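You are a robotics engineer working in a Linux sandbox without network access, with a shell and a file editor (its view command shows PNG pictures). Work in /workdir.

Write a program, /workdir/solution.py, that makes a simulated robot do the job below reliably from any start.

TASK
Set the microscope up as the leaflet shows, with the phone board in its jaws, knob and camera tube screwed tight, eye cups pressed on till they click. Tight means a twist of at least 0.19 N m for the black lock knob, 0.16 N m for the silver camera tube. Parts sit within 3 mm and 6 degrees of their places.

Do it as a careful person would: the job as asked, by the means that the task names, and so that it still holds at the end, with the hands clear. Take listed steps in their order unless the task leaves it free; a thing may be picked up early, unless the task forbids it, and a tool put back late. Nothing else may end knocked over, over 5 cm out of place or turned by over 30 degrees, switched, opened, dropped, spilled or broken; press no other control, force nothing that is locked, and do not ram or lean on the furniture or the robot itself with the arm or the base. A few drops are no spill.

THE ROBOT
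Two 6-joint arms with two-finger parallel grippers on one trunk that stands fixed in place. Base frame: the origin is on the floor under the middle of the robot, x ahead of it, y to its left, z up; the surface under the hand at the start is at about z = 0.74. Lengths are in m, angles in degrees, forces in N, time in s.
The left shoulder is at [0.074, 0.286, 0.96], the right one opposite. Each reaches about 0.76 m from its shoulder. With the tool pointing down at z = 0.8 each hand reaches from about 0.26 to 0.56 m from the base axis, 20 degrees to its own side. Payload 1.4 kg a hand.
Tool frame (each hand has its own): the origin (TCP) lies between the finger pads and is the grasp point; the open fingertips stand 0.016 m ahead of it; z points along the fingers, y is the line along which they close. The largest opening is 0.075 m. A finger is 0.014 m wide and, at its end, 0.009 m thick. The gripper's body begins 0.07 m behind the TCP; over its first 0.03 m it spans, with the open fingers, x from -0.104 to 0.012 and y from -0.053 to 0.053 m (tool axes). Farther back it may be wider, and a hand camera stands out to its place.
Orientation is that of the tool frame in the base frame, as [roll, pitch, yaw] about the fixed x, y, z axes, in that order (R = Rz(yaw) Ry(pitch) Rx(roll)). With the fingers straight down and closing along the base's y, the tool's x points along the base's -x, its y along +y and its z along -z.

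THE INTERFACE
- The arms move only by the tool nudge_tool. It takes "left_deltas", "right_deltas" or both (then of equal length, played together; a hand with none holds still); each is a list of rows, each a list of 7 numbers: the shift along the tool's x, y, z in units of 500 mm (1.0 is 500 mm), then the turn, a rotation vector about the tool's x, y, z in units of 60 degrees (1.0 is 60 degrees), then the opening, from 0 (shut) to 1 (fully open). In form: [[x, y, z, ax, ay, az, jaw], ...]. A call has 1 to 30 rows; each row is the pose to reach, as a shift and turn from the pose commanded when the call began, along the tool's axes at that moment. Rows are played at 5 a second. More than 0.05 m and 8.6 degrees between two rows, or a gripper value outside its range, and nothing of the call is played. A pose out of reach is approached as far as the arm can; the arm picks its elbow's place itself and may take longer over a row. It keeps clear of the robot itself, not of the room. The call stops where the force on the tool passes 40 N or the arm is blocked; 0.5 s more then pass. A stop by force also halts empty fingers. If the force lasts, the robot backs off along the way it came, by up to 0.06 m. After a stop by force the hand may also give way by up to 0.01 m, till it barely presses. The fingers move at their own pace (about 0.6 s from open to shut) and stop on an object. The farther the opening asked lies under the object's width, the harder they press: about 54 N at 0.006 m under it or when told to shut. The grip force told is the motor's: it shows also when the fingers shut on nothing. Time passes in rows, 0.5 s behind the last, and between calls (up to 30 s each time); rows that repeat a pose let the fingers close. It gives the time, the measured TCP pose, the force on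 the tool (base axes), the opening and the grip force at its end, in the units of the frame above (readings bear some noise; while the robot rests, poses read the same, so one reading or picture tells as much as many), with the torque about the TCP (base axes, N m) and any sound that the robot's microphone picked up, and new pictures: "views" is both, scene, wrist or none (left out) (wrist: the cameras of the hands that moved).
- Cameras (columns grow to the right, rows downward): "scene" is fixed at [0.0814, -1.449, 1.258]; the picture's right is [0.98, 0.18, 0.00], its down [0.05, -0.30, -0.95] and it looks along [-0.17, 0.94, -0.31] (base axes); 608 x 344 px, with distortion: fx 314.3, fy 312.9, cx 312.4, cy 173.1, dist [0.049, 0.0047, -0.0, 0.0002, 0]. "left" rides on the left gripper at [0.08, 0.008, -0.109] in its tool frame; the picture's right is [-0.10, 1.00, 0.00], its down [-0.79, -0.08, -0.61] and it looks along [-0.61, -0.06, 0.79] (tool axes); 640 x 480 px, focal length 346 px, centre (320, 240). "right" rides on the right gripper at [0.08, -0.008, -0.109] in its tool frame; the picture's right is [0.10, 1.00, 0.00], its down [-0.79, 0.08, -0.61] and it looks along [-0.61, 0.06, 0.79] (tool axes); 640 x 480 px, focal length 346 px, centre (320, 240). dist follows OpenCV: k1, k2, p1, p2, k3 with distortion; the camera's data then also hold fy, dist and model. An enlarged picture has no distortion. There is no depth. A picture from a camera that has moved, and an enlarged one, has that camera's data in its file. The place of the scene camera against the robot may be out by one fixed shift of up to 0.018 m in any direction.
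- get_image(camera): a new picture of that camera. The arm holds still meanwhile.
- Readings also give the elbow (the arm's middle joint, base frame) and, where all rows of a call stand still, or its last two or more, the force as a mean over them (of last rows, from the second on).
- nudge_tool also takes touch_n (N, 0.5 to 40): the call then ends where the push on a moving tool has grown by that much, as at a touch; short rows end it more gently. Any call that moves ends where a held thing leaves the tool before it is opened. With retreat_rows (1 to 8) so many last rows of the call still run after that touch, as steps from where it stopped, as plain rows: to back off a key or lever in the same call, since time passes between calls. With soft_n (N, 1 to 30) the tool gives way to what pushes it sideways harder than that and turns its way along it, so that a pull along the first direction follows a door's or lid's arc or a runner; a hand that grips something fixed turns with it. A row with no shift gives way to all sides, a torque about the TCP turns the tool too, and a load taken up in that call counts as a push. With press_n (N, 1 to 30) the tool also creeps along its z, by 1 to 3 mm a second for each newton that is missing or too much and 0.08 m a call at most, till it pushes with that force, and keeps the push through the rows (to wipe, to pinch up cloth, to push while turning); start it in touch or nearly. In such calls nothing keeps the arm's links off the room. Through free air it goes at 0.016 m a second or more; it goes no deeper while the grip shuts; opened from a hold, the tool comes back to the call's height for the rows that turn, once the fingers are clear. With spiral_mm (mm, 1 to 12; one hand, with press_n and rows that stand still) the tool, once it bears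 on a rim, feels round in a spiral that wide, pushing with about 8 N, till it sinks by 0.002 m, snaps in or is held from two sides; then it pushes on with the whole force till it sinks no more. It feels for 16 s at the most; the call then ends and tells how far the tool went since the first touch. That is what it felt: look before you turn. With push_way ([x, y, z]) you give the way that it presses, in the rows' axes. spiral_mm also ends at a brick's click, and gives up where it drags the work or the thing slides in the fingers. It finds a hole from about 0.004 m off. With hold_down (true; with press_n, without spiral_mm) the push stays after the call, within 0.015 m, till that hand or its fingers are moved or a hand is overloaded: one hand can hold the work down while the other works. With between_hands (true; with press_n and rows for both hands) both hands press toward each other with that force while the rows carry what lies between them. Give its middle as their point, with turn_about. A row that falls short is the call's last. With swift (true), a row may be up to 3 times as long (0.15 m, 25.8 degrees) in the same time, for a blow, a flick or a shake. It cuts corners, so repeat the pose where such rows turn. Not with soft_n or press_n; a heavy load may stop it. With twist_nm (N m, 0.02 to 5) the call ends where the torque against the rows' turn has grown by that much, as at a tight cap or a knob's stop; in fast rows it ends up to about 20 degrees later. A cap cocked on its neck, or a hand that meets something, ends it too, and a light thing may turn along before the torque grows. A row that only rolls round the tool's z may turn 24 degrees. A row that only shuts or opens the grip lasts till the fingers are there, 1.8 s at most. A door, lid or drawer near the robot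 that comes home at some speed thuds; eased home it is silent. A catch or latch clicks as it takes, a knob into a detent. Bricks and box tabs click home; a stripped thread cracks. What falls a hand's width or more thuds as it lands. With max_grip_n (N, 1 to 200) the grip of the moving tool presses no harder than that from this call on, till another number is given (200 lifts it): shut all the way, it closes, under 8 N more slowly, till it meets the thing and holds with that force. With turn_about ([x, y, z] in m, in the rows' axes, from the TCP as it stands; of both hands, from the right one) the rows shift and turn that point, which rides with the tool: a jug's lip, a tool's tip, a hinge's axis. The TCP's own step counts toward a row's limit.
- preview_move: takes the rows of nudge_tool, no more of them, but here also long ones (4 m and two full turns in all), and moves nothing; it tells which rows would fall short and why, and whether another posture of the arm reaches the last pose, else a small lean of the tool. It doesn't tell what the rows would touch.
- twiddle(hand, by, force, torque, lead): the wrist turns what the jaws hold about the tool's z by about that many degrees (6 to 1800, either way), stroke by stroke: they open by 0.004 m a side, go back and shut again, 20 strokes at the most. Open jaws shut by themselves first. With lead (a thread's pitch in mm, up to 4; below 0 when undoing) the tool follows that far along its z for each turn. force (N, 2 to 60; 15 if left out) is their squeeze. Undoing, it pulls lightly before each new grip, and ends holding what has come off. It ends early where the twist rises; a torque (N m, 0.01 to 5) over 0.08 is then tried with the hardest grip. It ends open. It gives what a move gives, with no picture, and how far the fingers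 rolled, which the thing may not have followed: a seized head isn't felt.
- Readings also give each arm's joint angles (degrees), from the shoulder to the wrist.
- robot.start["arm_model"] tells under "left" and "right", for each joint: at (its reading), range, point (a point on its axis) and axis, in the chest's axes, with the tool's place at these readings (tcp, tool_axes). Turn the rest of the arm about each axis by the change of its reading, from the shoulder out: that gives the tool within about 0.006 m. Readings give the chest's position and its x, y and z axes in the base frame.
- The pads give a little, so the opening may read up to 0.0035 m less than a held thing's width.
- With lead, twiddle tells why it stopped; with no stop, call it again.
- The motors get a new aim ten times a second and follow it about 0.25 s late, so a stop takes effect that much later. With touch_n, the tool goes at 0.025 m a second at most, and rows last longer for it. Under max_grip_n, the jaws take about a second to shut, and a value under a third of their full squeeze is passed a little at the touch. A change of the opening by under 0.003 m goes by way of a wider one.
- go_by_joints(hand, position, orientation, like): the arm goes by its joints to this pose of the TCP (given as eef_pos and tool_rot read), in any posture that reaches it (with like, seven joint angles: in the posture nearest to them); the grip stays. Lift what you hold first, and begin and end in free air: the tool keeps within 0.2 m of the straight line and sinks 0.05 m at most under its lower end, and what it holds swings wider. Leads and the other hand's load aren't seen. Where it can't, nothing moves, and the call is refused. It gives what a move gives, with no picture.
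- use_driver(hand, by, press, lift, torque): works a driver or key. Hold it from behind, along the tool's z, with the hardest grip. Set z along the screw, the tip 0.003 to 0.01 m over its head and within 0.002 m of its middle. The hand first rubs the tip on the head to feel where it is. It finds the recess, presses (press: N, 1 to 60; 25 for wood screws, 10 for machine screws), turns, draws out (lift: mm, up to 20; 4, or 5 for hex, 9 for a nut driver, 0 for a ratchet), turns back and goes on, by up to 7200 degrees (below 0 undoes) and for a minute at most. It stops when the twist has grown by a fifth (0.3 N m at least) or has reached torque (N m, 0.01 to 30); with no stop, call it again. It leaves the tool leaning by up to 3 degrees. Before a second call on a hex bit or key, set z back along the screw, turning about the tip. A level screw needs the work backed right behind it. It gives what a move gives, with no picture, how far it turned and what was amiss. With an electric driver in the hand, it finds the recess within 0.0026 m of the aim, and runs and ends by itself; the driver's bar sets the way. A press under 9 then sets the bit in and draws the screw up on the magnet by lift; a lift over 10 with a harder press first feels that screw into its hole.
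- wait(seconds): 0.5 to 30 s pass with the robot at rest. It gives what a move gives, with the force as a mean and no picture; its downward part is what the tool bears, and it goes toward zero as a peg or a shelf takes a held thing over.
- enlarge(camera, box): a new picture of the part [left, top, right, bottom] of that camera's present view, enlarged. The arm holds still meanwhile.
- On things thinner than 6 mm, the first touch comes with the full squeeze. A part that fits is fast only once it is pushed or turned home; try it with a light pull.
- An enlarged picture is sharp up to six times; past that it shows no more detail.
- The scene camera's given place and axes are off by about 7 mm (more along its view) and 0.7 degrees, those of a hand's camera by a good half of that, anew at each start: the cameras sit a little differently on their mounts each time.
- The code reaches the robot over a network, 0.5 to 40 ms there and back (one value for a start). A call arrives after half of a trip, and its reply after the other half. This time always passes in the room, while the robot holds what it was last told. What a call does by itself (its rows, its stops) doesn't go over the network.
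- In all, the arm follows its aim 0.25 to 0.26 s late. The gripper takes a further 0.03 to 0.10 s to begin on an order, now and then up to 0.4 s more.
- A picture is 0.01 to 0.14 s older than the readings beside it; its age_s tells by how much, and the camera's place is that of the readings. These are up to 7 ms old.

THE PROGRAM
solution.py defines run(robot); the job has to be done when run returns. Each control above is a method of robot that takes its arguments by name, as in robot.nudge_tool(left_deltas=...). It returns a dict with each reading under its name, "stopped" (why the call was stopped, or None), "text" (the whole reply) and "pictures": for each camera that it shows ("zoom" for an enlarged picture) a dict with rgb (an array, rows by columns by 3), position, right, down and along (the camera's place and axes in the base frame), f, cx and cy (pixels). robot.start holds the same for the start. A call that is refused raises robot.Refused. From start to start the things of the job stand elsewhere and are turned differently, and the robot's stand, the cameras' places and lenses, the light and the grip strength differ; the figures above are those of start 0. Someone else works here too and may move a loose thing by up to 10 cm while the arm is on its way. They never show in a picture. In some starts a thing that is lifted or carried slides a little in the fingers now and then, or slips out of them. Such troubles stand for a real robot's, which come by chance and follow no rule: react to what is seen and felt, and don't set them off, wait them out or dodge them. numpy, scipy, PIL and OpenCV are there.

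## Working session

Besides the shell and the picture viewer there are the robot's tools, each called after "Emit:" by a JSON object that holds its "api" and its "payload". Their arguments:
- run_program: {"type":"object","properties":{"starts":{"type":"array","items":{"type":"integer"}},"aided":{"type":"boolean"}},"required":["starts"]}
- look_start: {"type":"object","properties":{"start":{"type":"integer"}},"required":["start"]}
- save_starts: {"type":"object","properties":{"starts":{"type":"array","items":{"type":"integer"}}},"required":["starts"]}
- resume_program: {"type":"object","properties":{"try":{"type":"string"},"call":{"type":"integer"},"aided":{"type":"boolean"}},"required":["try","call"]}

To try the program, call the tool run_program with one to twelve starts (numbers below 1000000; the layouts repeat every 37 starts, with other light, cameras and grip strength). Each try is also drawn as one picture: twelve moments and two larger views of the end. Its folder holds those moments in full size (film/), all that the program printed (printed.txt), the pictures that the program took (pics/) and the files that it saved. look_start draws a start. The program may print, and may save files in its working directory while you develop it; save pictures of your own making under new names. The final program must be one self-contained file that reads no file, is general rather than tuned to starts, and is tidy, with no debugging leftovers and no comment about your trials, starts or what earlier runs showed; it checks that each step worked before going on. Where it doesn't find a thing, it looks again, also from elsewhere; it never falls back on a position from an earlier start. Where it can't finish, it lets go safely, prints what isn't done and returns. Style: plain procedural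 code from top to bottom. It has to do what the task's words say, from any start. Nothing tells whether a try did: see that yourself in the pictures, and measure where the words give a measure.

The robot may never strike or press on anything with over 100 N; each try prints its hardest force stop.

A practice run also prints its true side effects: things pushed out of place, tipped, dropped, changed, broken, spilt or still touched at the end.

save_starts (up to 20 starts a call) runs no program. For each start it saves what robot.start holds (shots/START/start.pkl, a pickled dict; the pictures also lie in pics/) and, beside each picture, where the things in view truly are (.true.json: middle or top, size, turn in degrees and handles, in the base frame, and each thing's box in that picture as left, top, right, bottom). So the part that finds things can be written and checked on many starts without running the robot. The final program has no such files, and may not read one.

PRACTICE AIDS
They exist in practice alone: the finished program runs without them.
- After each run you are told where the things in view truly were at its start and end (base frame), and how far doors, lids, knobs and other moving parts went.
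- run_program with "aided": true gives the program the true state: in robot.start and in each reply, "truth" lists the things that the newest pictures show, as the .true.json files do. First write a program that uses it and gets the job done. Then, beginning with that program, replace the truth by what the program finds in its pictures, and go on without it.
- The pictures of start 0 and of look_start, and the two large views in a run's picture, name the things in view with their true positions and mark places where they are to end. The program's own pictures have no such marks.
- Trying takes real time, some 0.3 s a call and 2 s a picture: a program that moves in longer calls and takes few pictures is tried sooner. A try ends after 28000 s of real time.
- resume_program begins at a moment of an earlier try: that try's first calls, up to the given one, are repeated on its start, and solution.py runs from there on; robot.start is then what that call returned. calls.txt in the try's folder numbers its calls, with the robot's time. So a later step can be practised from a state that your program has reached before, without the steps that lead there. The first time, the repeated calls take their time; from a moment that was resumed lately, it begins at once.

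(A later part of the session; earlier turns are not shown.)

```bash
cd /workdir && cat src/85_work.py
```

```text
# ----------------------------------------------------------------------------------------------
# Working: finding, picking up, fitting and checking
# ----------------------------------------------------------------------------------------------

BENCH = ((0.14, 0.76), (-0.66, 0.58))
SURROUNDINGS = ((0.3, 0.95), (-0.5, 0.8))
PARTS = tuple(GRIPS)
# Postures from which the two arms' cameras together see each place on the bench from several sides.
LOOKOUTS = np.array([(-10, -4, 98, 48, 90, 0), (-34, 4, 94, 79, 91, -74), (-6, 18, 85, 74, 108, -96), (10, 26, 63, 80, 91, -108),
                     (39, 41, 43, 80, 93, -91), (43, 10, 86, 79, 86, 16), (25, -16, 106, 82, 96, 18), (10, 7, 94, 81, 111, 110)], float)
# How many millimetres off its aim a part may come down on its place, where that is not one.
LEEWAY = {"plate": 0.45, "jaw": 0.4, "board": 0.5, "knob": 0.6, "tube": 0.6, "column": 1.5, "sleeve": 1.3, "arm": 1.5, "body": 1.5}
# For the threads: the twist that counts as tight (N m), and how far the part goes down as it is screwed on (mm).
THREADS = {"knob": (0.19, 7), "tube": (0.16, 4)}
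STROKE_STEP, SPARE_STEPS = 7.5, 3


def sweep(world):
    """Pictures of the whole bench from well above it, with the fingers shut so that they hide less."""
    views = []
    for hand in HANDS:
        for posture in LOOKOUTS if not held_by(world, hand) else ():
            world[hand]["jaw"] = 0.0
            views += view_from(world, hand, posture - np.outer([0, 10, 20], [0, 1, 0, 0, 0, 0]))
        world[hand]["jaw"] = float(not held_by(world, hand))
    return views


def survey(world):
    """Finds all things, and learns the errors of the arms and cameras on the way."""
    world["floor"] = TABLE + 0.17
    views = sweep(world)
    if not search(world, views, ["base"], BENCH, rough=True):
        raise Trouble("the base was not found")
    base = present(world, "base")[0]
    for hand in HANDS[::-1]:
        for aside, tilt, roll in ((0, 10, 80 * SIDE[hand]), (45 * SIDE[hand], 40, 0), (0, 10, -80 * SIDE[hand])):
            for view in view_of(world, hand, middle_of(world, base), 0.33, bearing(hand, middle_of(world, base)) + aside, tilt, roll):
                study_fingers(world, view)
                views.append(view)
    worth = -norm(np.array([v["camera"][:3, 3] for v in views]) - middle_of(world, base))
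    review(world, [views[k] for k in np.argsort(-worth)], [base])
    review(world, views, search(world, views, ["tray"], BENCH, rough=True))
    review(world, views, search(world, views, ["body", "arm"], BENCH))
    find_leaflet(world, views)
    search(world, views, ["carton", "box"], SURROUNDINGS)
    review(world, views, search(world, views, PARTS, BENCH))
    world["floor"] = TABLE


def nearest_hand(place):
    return "left" if place[1] > 0 else "right"


def look_round(world, place, distance):
    """Pictures of a place from three sides, one after the other."""
    for far, aside, tilt in ((1, 0, 15), (1.3, 50, 32), (1.2, -50, 32)):
        hand = nearest_hand(place)
        yield from view_of(world, hand, place, far * distance, bearing(hand, place) + aside, tilt)


def seen_anew(world, thing):
    """Looks at a thing from other sides; tells whether it is near where it is believed to be."""
    loosen(world, thing, *((2, 2, 3, 3) if thing["on"] else (6, 0.1, 0.1, 3)))
    return any(believable(study(world, view, [thing]).get(thing["slot"]))
               for view in look_round(world, middle_of(world, thing), 0.17 + thing["shape"]["radius"]))


def find_again(world, thing):
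    """Looks for a lost thing where it last was, then round that place, and then all over the bench."""
    thing["lost"] = False
    if (thing["on"] or thing["kind"] == "base") and seen_anew(world, thing):
        return
    known, last = not np.allclose(thing["at"], np.eye(4)), middle_of(world, thing) * [1, 1, 0] + [0, 0, TABLE]
    world["floor"] = TABLE + {"base": 0.27, "column": 0.16, "body": 0.13}.get(thing["kind"], 0.07)
    thing.update(lost=True, on=None, fitted=False)
    hunt = functools.partial(search, world, kinds=[thing["kind"]], any_way=thing["kind"] != "base", rough=thing["kind"] == "base")
    try:
        views = []
        for view in look_round(world, last, 0.3 + thing["shape"]["radius"]) if known else ():
            study(world, view)
            views.append(view)
            region = np.clip(last[:2, None] + np.array([-0.07, 0.07]) * len(views), *np.array(BENCH).T[..., None])
            if len(views) > 1 and hunt(views, region=region):
                break
        else:
            views += sweep(world)
            hunt(views, region=BENCH)
    finally:
        world["floor"] = TABLE
    if thing["lost"]:
        raise Trouble(f"the {thing['kind']} was not found")
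    review(world, views, [thing])


def look_at(world, hand, *things):
    """Takes a picture and learns from it; tells for each of these things whether it is where it was believed."""
    fits = study(world, take_view(world, hand), things)
    return [believable(fits.get(thing["slot"])) for thing in things]


def grip_spread(thing, *sizes):
    """A covariance, in a held thing's axes, from deviations in mm and degrees along and about the tool's axes."""
    to_own = adjoint(inverse(thing["at"]))
    return to_own @ np.diag(np.r_[np.array(sizes[:3]) * MM, np.radians(sizes[3:])] ** 2) @ to_own.T


def let_go(world, thing, on=None):
    hand = thing["on"]
    hand_over(world, thing, on)
    world[hand].update(load=NO_LOAD, droop=np.zeros(6))
    set_jaws(world, hand, min(thing["width"] + 0.011, OPENING))
    withdraw(world, hand, -BACK_OFF * tool_of(world, hand)[:3, 2])


def still_held(world, thing):
    """Checks the grip by its width; a thing that has gone is given up as lost."""
    hand = thing["on"]
    if world[hand]["width"] < thing["width"] - 0.006:
        hand_over(world, thing, None)
        world[hand].update(load=NO_LOAD, droop=np.zeros(6))
        thing["lost"] = True
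        raise Trouble(f"the {thing['kind']} left the fingers")


def reach_round(world, thing, hand, tool, opening):
    """Brings the open fingers round a thing, as this tool pose has it, after a close look; gives the pose taken."""
    arm, planned = world[hand], tool
    grasp = inverse(place_of(world, thing)) @ tool
    arm["jaw"] = float(opening / OPENING)
    travel(world, hand, reading_for(world, hand, tool @ shift(z=-BACK_OFF)))
    loosen(world, thing, *((0.5, 0.5, 0.3, 1) if thing["on"] else (2, 0.3, 0.3, 3)))
    if not look_at(world, hand, thing)[0]:
        thing["lost"] = True
        raise Trouble(f"the {thing['kind']} is not where it was")
    tools = place_of(world, thing) @ likenesses(thing["kind"]) @ grasp
    tool = tools[angle_of(inverse(planned) @ tools).argmin()]
    glide(world, hand, tool @ shift(z=0.008 - BACK_OFF), tool, from_afar=True)
    for slack in (1, 1.3, 2.4):
        off = to_twist(inverse(tool) @ tool_of(world, hand))
        if (np.abs(off[:3]) < slack * np.array([0.002, 0.002, 0.0014])).all():
            return tool
        if slack > 2 or norm(off[:3]) > 0.008:
            arm["failures"].append(arm["read"])
            withdraw(world, hand, -BACK_OFF * tool[:3, 2])
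            thing["lost"] = True
            raise Trouble(f"the fingers did not get round the {thing['kind']}")
        trim(world, hand, tool)


def pick_up(world, thing, move):
    hand, arm = move["hand"], world[move["hand"]]
    tool = reach_round(world, thing, hand, move["tool"], move["opening"])
    grasp = inverse(place_of(world, thing)) @ tool
    if move["skewed"]:
        skew = inverse(move["square"]) @ move["tool"]
        grasp = grasp @ inverse(skew) @ shift(x=skew[0, 3])
    set_jaws(world, hand, 0, max_grip_n=25 if thing["kind"] == "board" else 200)
    if not -0.0045 < arm["width"] - move["width"] < 0.002:
        set_jaws(world, hand, max(arm["width"] + 0.008, move["opening"]))
        withdraw(world, hand, -BACK_OFF * tool[:3, 2])
        thing["lost"] = True
        raise Trouble(f"the fingers did not close on the {thing['kind']} as they should")
    centred = inverse(grasp @ from_twist(to_twist(inverse(tool) @ tool_of(world, hand)) * [1, 0, 1, 0, 1, 0]))
    hand_over(world, thing, hand)
    thing.update(width=move["width"], fitted=False, taken=dict(move, tool=tool_of(world, hand), posture=arm["read"]))
    if move["skewed"]:
        thing["at"] = centred
        put_thing(world, thing, centred, grip_spread(thing, 2.5, 0.3, 2.5, 0.6, 7, 0.6), hand)
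    else:
        world["spread"][slots(thing), slots(thing)] += grip_spread(thing, 0.6, 3, 0.4, 4, 1.2, 4)
        suppose(world, thing, centred, grip_spread(thing, 30, 0.25, 30, 0.5, 60, 0.5))
    arm["load"] = (KINDS[thing["kind"]][2], *apply(thing["at"], thing["shape"]["centre"]))
    withdraw(world, hand, move["station"]["way"] * (move["station"]["travel"] + 0.03), 0.006)
    check_grip(world, thing, fresh=True)


def check_grip(world, thing, *others, fresh=False):
    """Sees whether a thing has slid in the fingers, and how far; tells whether any of the others was seen."""
    still_held(world, thing)
    view = take_view(world, thing["on"])
    things = [thing] + [t for t in present(world) if t is not thing]
    wide = grip_spread(thing, 3, 0.3, 3, 0.7, 7, 0.7)
    fit = match(view, scene_of(world, view, things), 0, wide)
    slid = believable(fit) and fit["slid"] > (4 if fresh else 1.3)
    if slid:
        world["spread"][slots(thing), slots(thing)] += wide * min(fit["slid"] / 6, 1) ** 2
    fits = study(world, view, others + (thing,) * bool(slid or fresh))
    return any(believable(fits.get(other["slot"])) for other in others)


def foot_of(thing):
    """The corners of the end with which a thing goes into its place, in its own axes."""
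    at, form, half, low, _ = thing["shape"]["solids"][0]
    return apply(at, [(x * half[0], y * half[1], low) for x in (-1, 1) for y in (-1, 1)] if form == "square" else [(0, 0, low)])


def height_over(world, thing, seat):
    """How far a thing's foot is above its seat, along the seat's z."""
    return apply(inverse(seat) @ place_of(world, thing), foot_of(thing).mean(0))[2] - foot_of(thing)[0, 2]


def lower_into(world, thing, move):
    """Brings a held thing over its station and puts it in, trying beside its first aim if it meets the rim."""
    hand, stop = move["hand"], move["station"]
    arm, host, depth, way = world[hand], stop["host"], stop["travel"], stop["way"]
    seat_on_host = inverse(place_of(world, host)) @ move["tool"] @ thing["at"]
    aside = move["tool"][:3, 1]
    onward = np.cross(aside, way)

    def tool_at(height):
        return pose(None, offset) @ place_of(world, host) @ seat_on_host @ shift(z=height) @ inverse(thing["at"])

    def height():
        return height_over(world, thing, place_of(world, host) @ seat_on_host)

    offset = np.zeros(3)
    travel(world, hand, reading_for(world, hand, tool_at(depth + 0.002)) - [0, 1.7, 0, 0, 0, 0])
    world["clicked"] = False
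    for attempt, (x, y) in enumerate(((0, 0), (1.2, 0), (-1.2, 0), (0, 0.9), (0, -0.9), (2.4, 0), (-2.4, 0))):
        offset = (x * onward + y * aside) * MM
        if attempt in (0, 1, 3, 5):
            stack = stack_under(host)
            loosen(world, stack[-1], 0.3, 0.01, 0.01, 0.2)
            if not check_grip(world, thing, *stack):
                stack[-1]["lost"] = True
                raise Trouble(f"the {stack[-1]['kind']} is not where it was")
        shoulder, _ = line_up(world, hand, tool_at(depth), apply(thing["at"], foot_of(thing)), way, LEEWAY.get(thing["kind"], 1) * MM)
        aim = arm["read"] - sag_of(world, hand, arm["read"])
        steps = np.arange(arm["read"][1], shoulder + 0.5, 0.4)[1:] - arm["read"][1]
        play(world, hand, [aim + np.eye(6)[1] * (lag_of(world, hand, arm["read"])[1] + step) for step in [0, *steps]])
        glide(world, hand, tool_at(depth - 0.002), tool_at(max(depth - 0.013, -0.006)), 0.003)
        if thing["kind"] == "cup":
            touching = arm["read"]
            for newtons in (7, 11, 16, 22, 3) if height() < 0.005 else ():
                press(world, hand, touching, place_of(world, thing)[:3, 3], -way * (3 if world["clicked"] else newtons))
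            if world["clicked"] or height() < 0:
                return True
        elif height() < max(depth - 0.006, 0.3 * depth, 0.0022):
            if depth > 0.007:
                glide(world, hand, tool_at(height() - 0.002), tool_at(-0.006), 0.005)
            if height() < np.clip(0.45 * depth, 0.0022, 0.008):
                return True
        still_held(world, thing)
        glide(world, hand, tool_of(world, hand), tool_at(depth + 0.014))
    arm["failures"].append(arm["read"])
    return False


def set_down(world, thing, move):
    """Sets a held thing on the table."""
    hand, seat = move["hand"], move["tool"] @ thing["at"]
    travel(world, hand, reading_for(world, hand, shift(z=0.03) @ move["tool"]))
    check_grip(world, thing)
    tool = seat @ inverse(thing["at"])
    glide(world, hand, shift(z=0.02) @ tool, shift(z=-0.003) @ tool, 0.004, from_afar=True)
    let_go(world, thing)
    loosen(world, thing, 1.5, 1, 2, 3)
    thing["sunk"] = 0.0
    look_at(world, hand, thing)


def misfit(thing, seat):
    """How many metres and degrees a thing on its host is from this seat."""
    off = inverse(seat) @ thing["at"]
    middle = thing["shape"]["middle"]
    return norm(apply(off, middle) - middle), angle_of(off @ likenesses(thing["kind"])).min() \
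        if KINDS[thing["kind"]][1] != ROUND else angle_between(off[:3, 2], UP)


def seat_stations(world, kind, seats, depth):
    return [station(place_of(world, host) @ at, host, depth, (place_of(world, host) @ at)[:3, 2], twist=30 * (kind in THREADS))
            for host, at in seats]


def put_aside(world, thing, centres, radii):
    """Carries a thing to a free place outside these balls; tells whether there was a way."""
    for _ in range(6):
        goals = [stop for stop in resting_stations(world, thing, 12) if stop["host"] is None and
                 (norm(centres - apply(stop["at"], thing["shape"]["middle"])) - radii).min() > thing["shape"]["radius"] + 0.01]
        move = next_move(world, thing, goals) if goals else None
        if move is None:
            return False
        carry_out(world, thing, move)
        if any(move["station"] is goal for goal in goals):
            return True
    return False


def release(world, thing):
    """Sets a held thing down wherever that can be done, if need be where it was taken from."""
    world[thing["on"]]["failures"].append(thing["taken"]["posture"])
    if not put_aside(world, thing, np.zeros((1, 3)), 0):
        carry_out(world, thing, thing["taken"])


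def make_room(world, thing, move):
    """Moves the loose parts away that stand in the way of a pushy plan; tells whether any was moved."""
    parts = [t for t in present(world, *PARTS) if t is not thing and not t["fitted"]]
    blockers, centres, radii = {}, [], []
    for h, hand in enumerate(HANDS):
        if len(links := move["chain"][move["chain"]["hand"] == h]):
            blockers.update({t["slot"]: t for t in parts
                             if room_prices(without_parts(world, t), thing, hand, move["stops"], links).max() >= NEVER})
            balls = arm_balls(frames_at(world, hand, reading_for(world, hand, links["tool"])), links["opening"])
            centres.append(balls[0].reshape(-1, 3))
            radii.append(np.tile(balls[1], len(links)))
    return any([put_aside(world, other, np.vstack(centres), np.concatenate(radii)) for other in blockers.values()])


def shove(world, thing):
    """Pushes a thing that the fingers cannot get round to where it has more room; tells whether there was a way."""
    plan = None if thing["on"] else best_shove(world, thing)
    if plan is None:
        return False
    hand, tool, way = plan
    start = inverse(place_of(world, thing)) @ tool
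    world[hand]["jaw"] = 0.0
    travel(world, hand, reading_for(world, hand, shift(z=0.04) @ tool))
    loosen(world, thing, 2, 0.3, 0.3, 3)
    if look_at(world, hand, thing)[0]:
        tool = pose(None, (place_of(world, thing) @ start)[:3, 3] * [1, 1, 0] + tool[2, 3] * UP) @ pose(tool[:3, :3])
        glide(world, hand, shift(z=0.032) @ tool, tool, from_afar=True)
        glide(world, hand, tool, pose(None, way) @ tool, 0.004)
        thing["at"] = pose(None, 0.85 * way) @ thing["at"]
        glide(world, hand, tool_of(world, hand), pose(None, 0.04 * UP + 0.85 * way) @ tool)
    thing["lost"] = True
    return True


def stroke_room(world, thing, hand, tools, width):
    """For tool poses round a thing, whether the hand can take each."""
    q = reading_for(world, hand, tools)
    free = slack_of(q) > 3
    if free.any():
        free[free] = room_at(world, hand, q[free], width, thing, far=0.01) > 0.003
    return free


def best_stroke(world, thing, seat):
    """The hand and the tool poses of a long and steady clockwise stroke on a thing at this seat, and where to enter it."""
    grasps, widths, prices = grasps_of(thing["kind"])
    spins, best = turn("z", -np.arange(0, 360, STROKE_STEP)), (0, None, None)
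    for k in np.argsort(-np.abs(grasps[:, 2, 2])):
        worth = (0.4 - 0.6 * grasps[k, 2, 2]) * (1 - 0.3 * prices[k])
        for hand in HANDS if grasps[k, 2, 2] < -0.2 and worth * 27 > best[0] else ():
            tools = seat @ spins @ grasps[k]
            free = stroke_room(world, thing, hand, tools, loose_width(widths[k]))
            runs = np.cumprod([np.roll(free, -n) for n in range(27)], 0).sum(0)
            if worth * runs.max() > best[0] and runs.max() > SPARE_STEPS + 3:
                tools = np.roll(tools, -runs.argmax(), 0)[:runs.max() - SPARE_STEPS]
                entries = shift(z=0.007) @ tools @ shift(z=-BACK_OFF)
                ease = slack_of(reading_for(world, hand, entries)) * stroke_room(world, thing, hand, entries, loose_width(widths[k]))
                if ease.max() > 0:
                    best = worth * runs.max(), hand, tools, ease.argmax()
    if best[1] is None:
        raise Trouble(f"no way was found to turn the {thing['kind']}")
    return best[1:]


def start_thread(world, thing):
    """Turns a held thing that rests on its thread, pressing a little, as far as the hand can go."""
    hand, at = thing["on"], place_of(world, thing)
    tools = at @ shift(z=-0.003) @ turn("z", -np.arange(0, 120, STROKE_STEP)) @ inverse(thing["at"])
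    free = stroke_room(world, thing, hand, shift(z=0.003) @ tools, thing["width"])
    follow(world, hand, tools[:max(np.cumprod(free[1:]).sum() + 1, 4)])


def twist_on(world, hand, reply, seat):
    """The torque with which a thing at this seat resists being turned clockwise, with the joints' friction in it."""
    lever = tool_of(world, hand)[:3, 3] - seat[:3, 3]
    return (reply[hand + "_wrist_torque"] + np.cross(lever, reply[hand + "_force"])) @ seat[:3, 2]


def tighten(world, hand, reply, seat, least):
    """Turns on in small steps till the twist is well over what is asked; tells whether it came to that."""
    arm = world[hand]
    for _ in range(round(SPARE_STEPS * STROKE_STEP / 1.5)):
        if twist_on(world, hand, reply, seat) > least + 0.25:
            return True
        tool = tool_of(world, hand)
        step = np.diff(reading_for(world, hand, np.array([tool, seat @ turn("z", -1.5) @ inverse(seat) @ tool])), axis=0)[0]
        reply = play(world, hand, [arm["aim"] + step / 2, arm["aim"] + step])
    return twist_on(world, hand, reply, seat) > least + 0.2


def screw_home(world, thing, seat):
    """Screws a thing that sits on its thread down to this pose on its host, stroke by stroke, till it is tight."""
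    host, width, least = thing["on"], GRIPS[thing["kind"]][0][1] * MM, THREADS[thing["kind"]][0]
    hand, tools, entry = best_stroke(world, thing, place_of(world, host) @ seat)
    stroke = inverse(place_of(world, host) @ seat) @ tools
    arm, tight, away = world[hand], False, True
    for strokes_left in range(int(10 * 360 / STROKE_STEP / (len(tools) - 1)), -1, -1):
        if away:
            reach_round(world, thing, hand, shift(z=thing["at"][2, 3] - seat[2, 3]) @ tools[entry], loose_width(width))
        home = place_of(world, host) @ seat
        tools = home @ stroke
        glide_round(world, hand, tools, 0)
        set_jaws(world, hand, 0, max_grip_n=200)
        gripped = abs(arm["width"] - width) < 0.003
        if gripped:
            reply = follow(world, hand, tools, twist_nm=0.33)
            if reply["stopped"] or twist_on(world, hand, reply, home) > 0.25:
                tight = tighten(world, hand, reply, home, least)
        away = tight or arm["adrift"] or not gripped or not strokes_left
        set_jaws(world, hand, loose_width(width))
        if away:
            glide_round(world, hand, tools, entry)
            withdraw(world, hand, -BACK_OFF * tool_of(world, hand)[:3, 2])
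            put_thing(world, thing, seat @ mm(z=3 * (not tight)), spread_of(1, 3, 2, 2), host)
        if tight:
            return check_place(world, thing, hand)
    raise Trouble(f"the {thing['kind']} does not get tight")


def glide_round(world, hand, tools, last):
    """Follows a row of tool poses from the one that the tool is nearest to up to the one with this number."""
    first = angle_of(inverse(tool_of(world, hand)) @ tools).argmin()
    if first != last:
        follow(world, hand, tools[np.linspace(first, last, abs(first - last) + 1).astype(int)])


def check_place(world, thing, hand):
    """Looks at a thing that has just been let go."""
    thing["lost"] = not (look_at(world, hand, thing)[0] or seen_anew(world, thing))


def carry_out(world, thing, move):
    """Picks a thing up, or leaves it at a station, as the move says."""
    stop = move["station"]
    if thing["on"] not in HANDS:
        pick_up(world, thing, move)
    elif stop["host"] is None:
        set_down(world, thing, move)
    elif lower_into(world, thing, move):
        if thing["kind"] in THREADS:
            start_thread(world, thing)
        let_go(world, thing, stop["host"])
        put_thing(world, thing, inverse(place_of(world, stop["host"])) @ stop["at"], spread_of(1, 1.5, 2, 2), stop["host"])
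        thing["sunk"] = stop["travel"]
        check_place(world, thing, move["hand"])
    else:
        raise Trouble(f"the {thing['kind']} did not go in")


def sits_at(thing, host, seat):
    """Whether a thing is at this seat; one with a thread may be anywhere along it."""
    if thing["lost"] or thing["on"] is not host:
        return False
    if thing["kind"] in THREADS:
        gap, angle = misfit(thing, seat @ shift(z=(inverse(seat) @ thing["at"])[2, 3]))
        return gap < 0.003 and angle < 6
    gap, angle = misfit(thing, seat)
    return gap < 0.002 and angle < 4


def make_fast(world, thing, seat):
    """Tightens a thing that is at its seat, if it has a thread, and counts it as fitted."""
    if thing["kind"] in THREADS:
        seat = seat @ mm(z=-THREADS[thing["kind"]][1])
        screw_home(world, thing, seat)
        if thing["lost"] or misfit(thing, seat)[0] > 0.003:
            raise Trouble(f"the {thing['kind']} is tight but not home")
    suppose(world, thing, seat, spread_of(0.3, 0.2, 0.3, 0.4))
    thing["fitted"] = True


def change_seats(world, thing, seats, depth):
    """If a part can get only to the seat that its twin has, moves the twin on to the free one; tells whether it did."""
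    for twin in present(world, thing["kind"]):
        if twin["fitted"] and thing["kind"] in TOP_HEAVY:
            emptied = dict(world, things=[t for t in world["things"] if t is not twin])
            if next_move(emptied, thing, seat_stations(world, thing["kind"], [(twin["on"], twin["at"])], depth)) and \
                    next_move(world, twin, seat_stations(world, thing["kind"], seats, depth)):
                twin["fitted"] = False
                fit_one(world, [twin], seats, depth)
                return True
    return False


def fit_one(world, parts, seats, depth):
    """Brings one of these parts to one of these seats, each a host and a pose on it, or clears the way for that."""
    for _ in range(24):
        for thing in [stack_under(seats[0][0])[-1], *parts]:
            if thing["lost"]:
                find_again(world, thing)
        for thing, (host, seat) in itertools.product(parts, seats):
            if sits_at(thing, host, seat):
                return make_fast(world, thing, seat)
        goals = seat_stations(world, parts[0]["kind"], seats, depth)
        parts, moves = [t for t in parts if t["on"] in HANDS] or parts, []
        for thing in parts:
            if not any(move["price"] < 6 for _, move in moves) and (move := next_move(world, thing, goals)):
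                moves.append((thing, move))
        if moves:
            thing, move = min(moves, key=lambda pair: pair[1]["price"])
            carry_out(world, thing, move)
            parts = [thing]
        elif parts[0]["on"] in HANDS:
            release(world, parts[0])
        elif change_seats(world, parts[0], seats, depth):
            return None
        elif not any((move := next_move(world, thing, goals, pushy=True)) and make_room(world, thing, move) or shove(world, thing)
                     for thing in parts):
            raise Trouble(f"no way was found to bring the {parts[0]['kind']} to its place")
    raise Trouble(f"the {parts[0]['kind']} did not get to its place")
```

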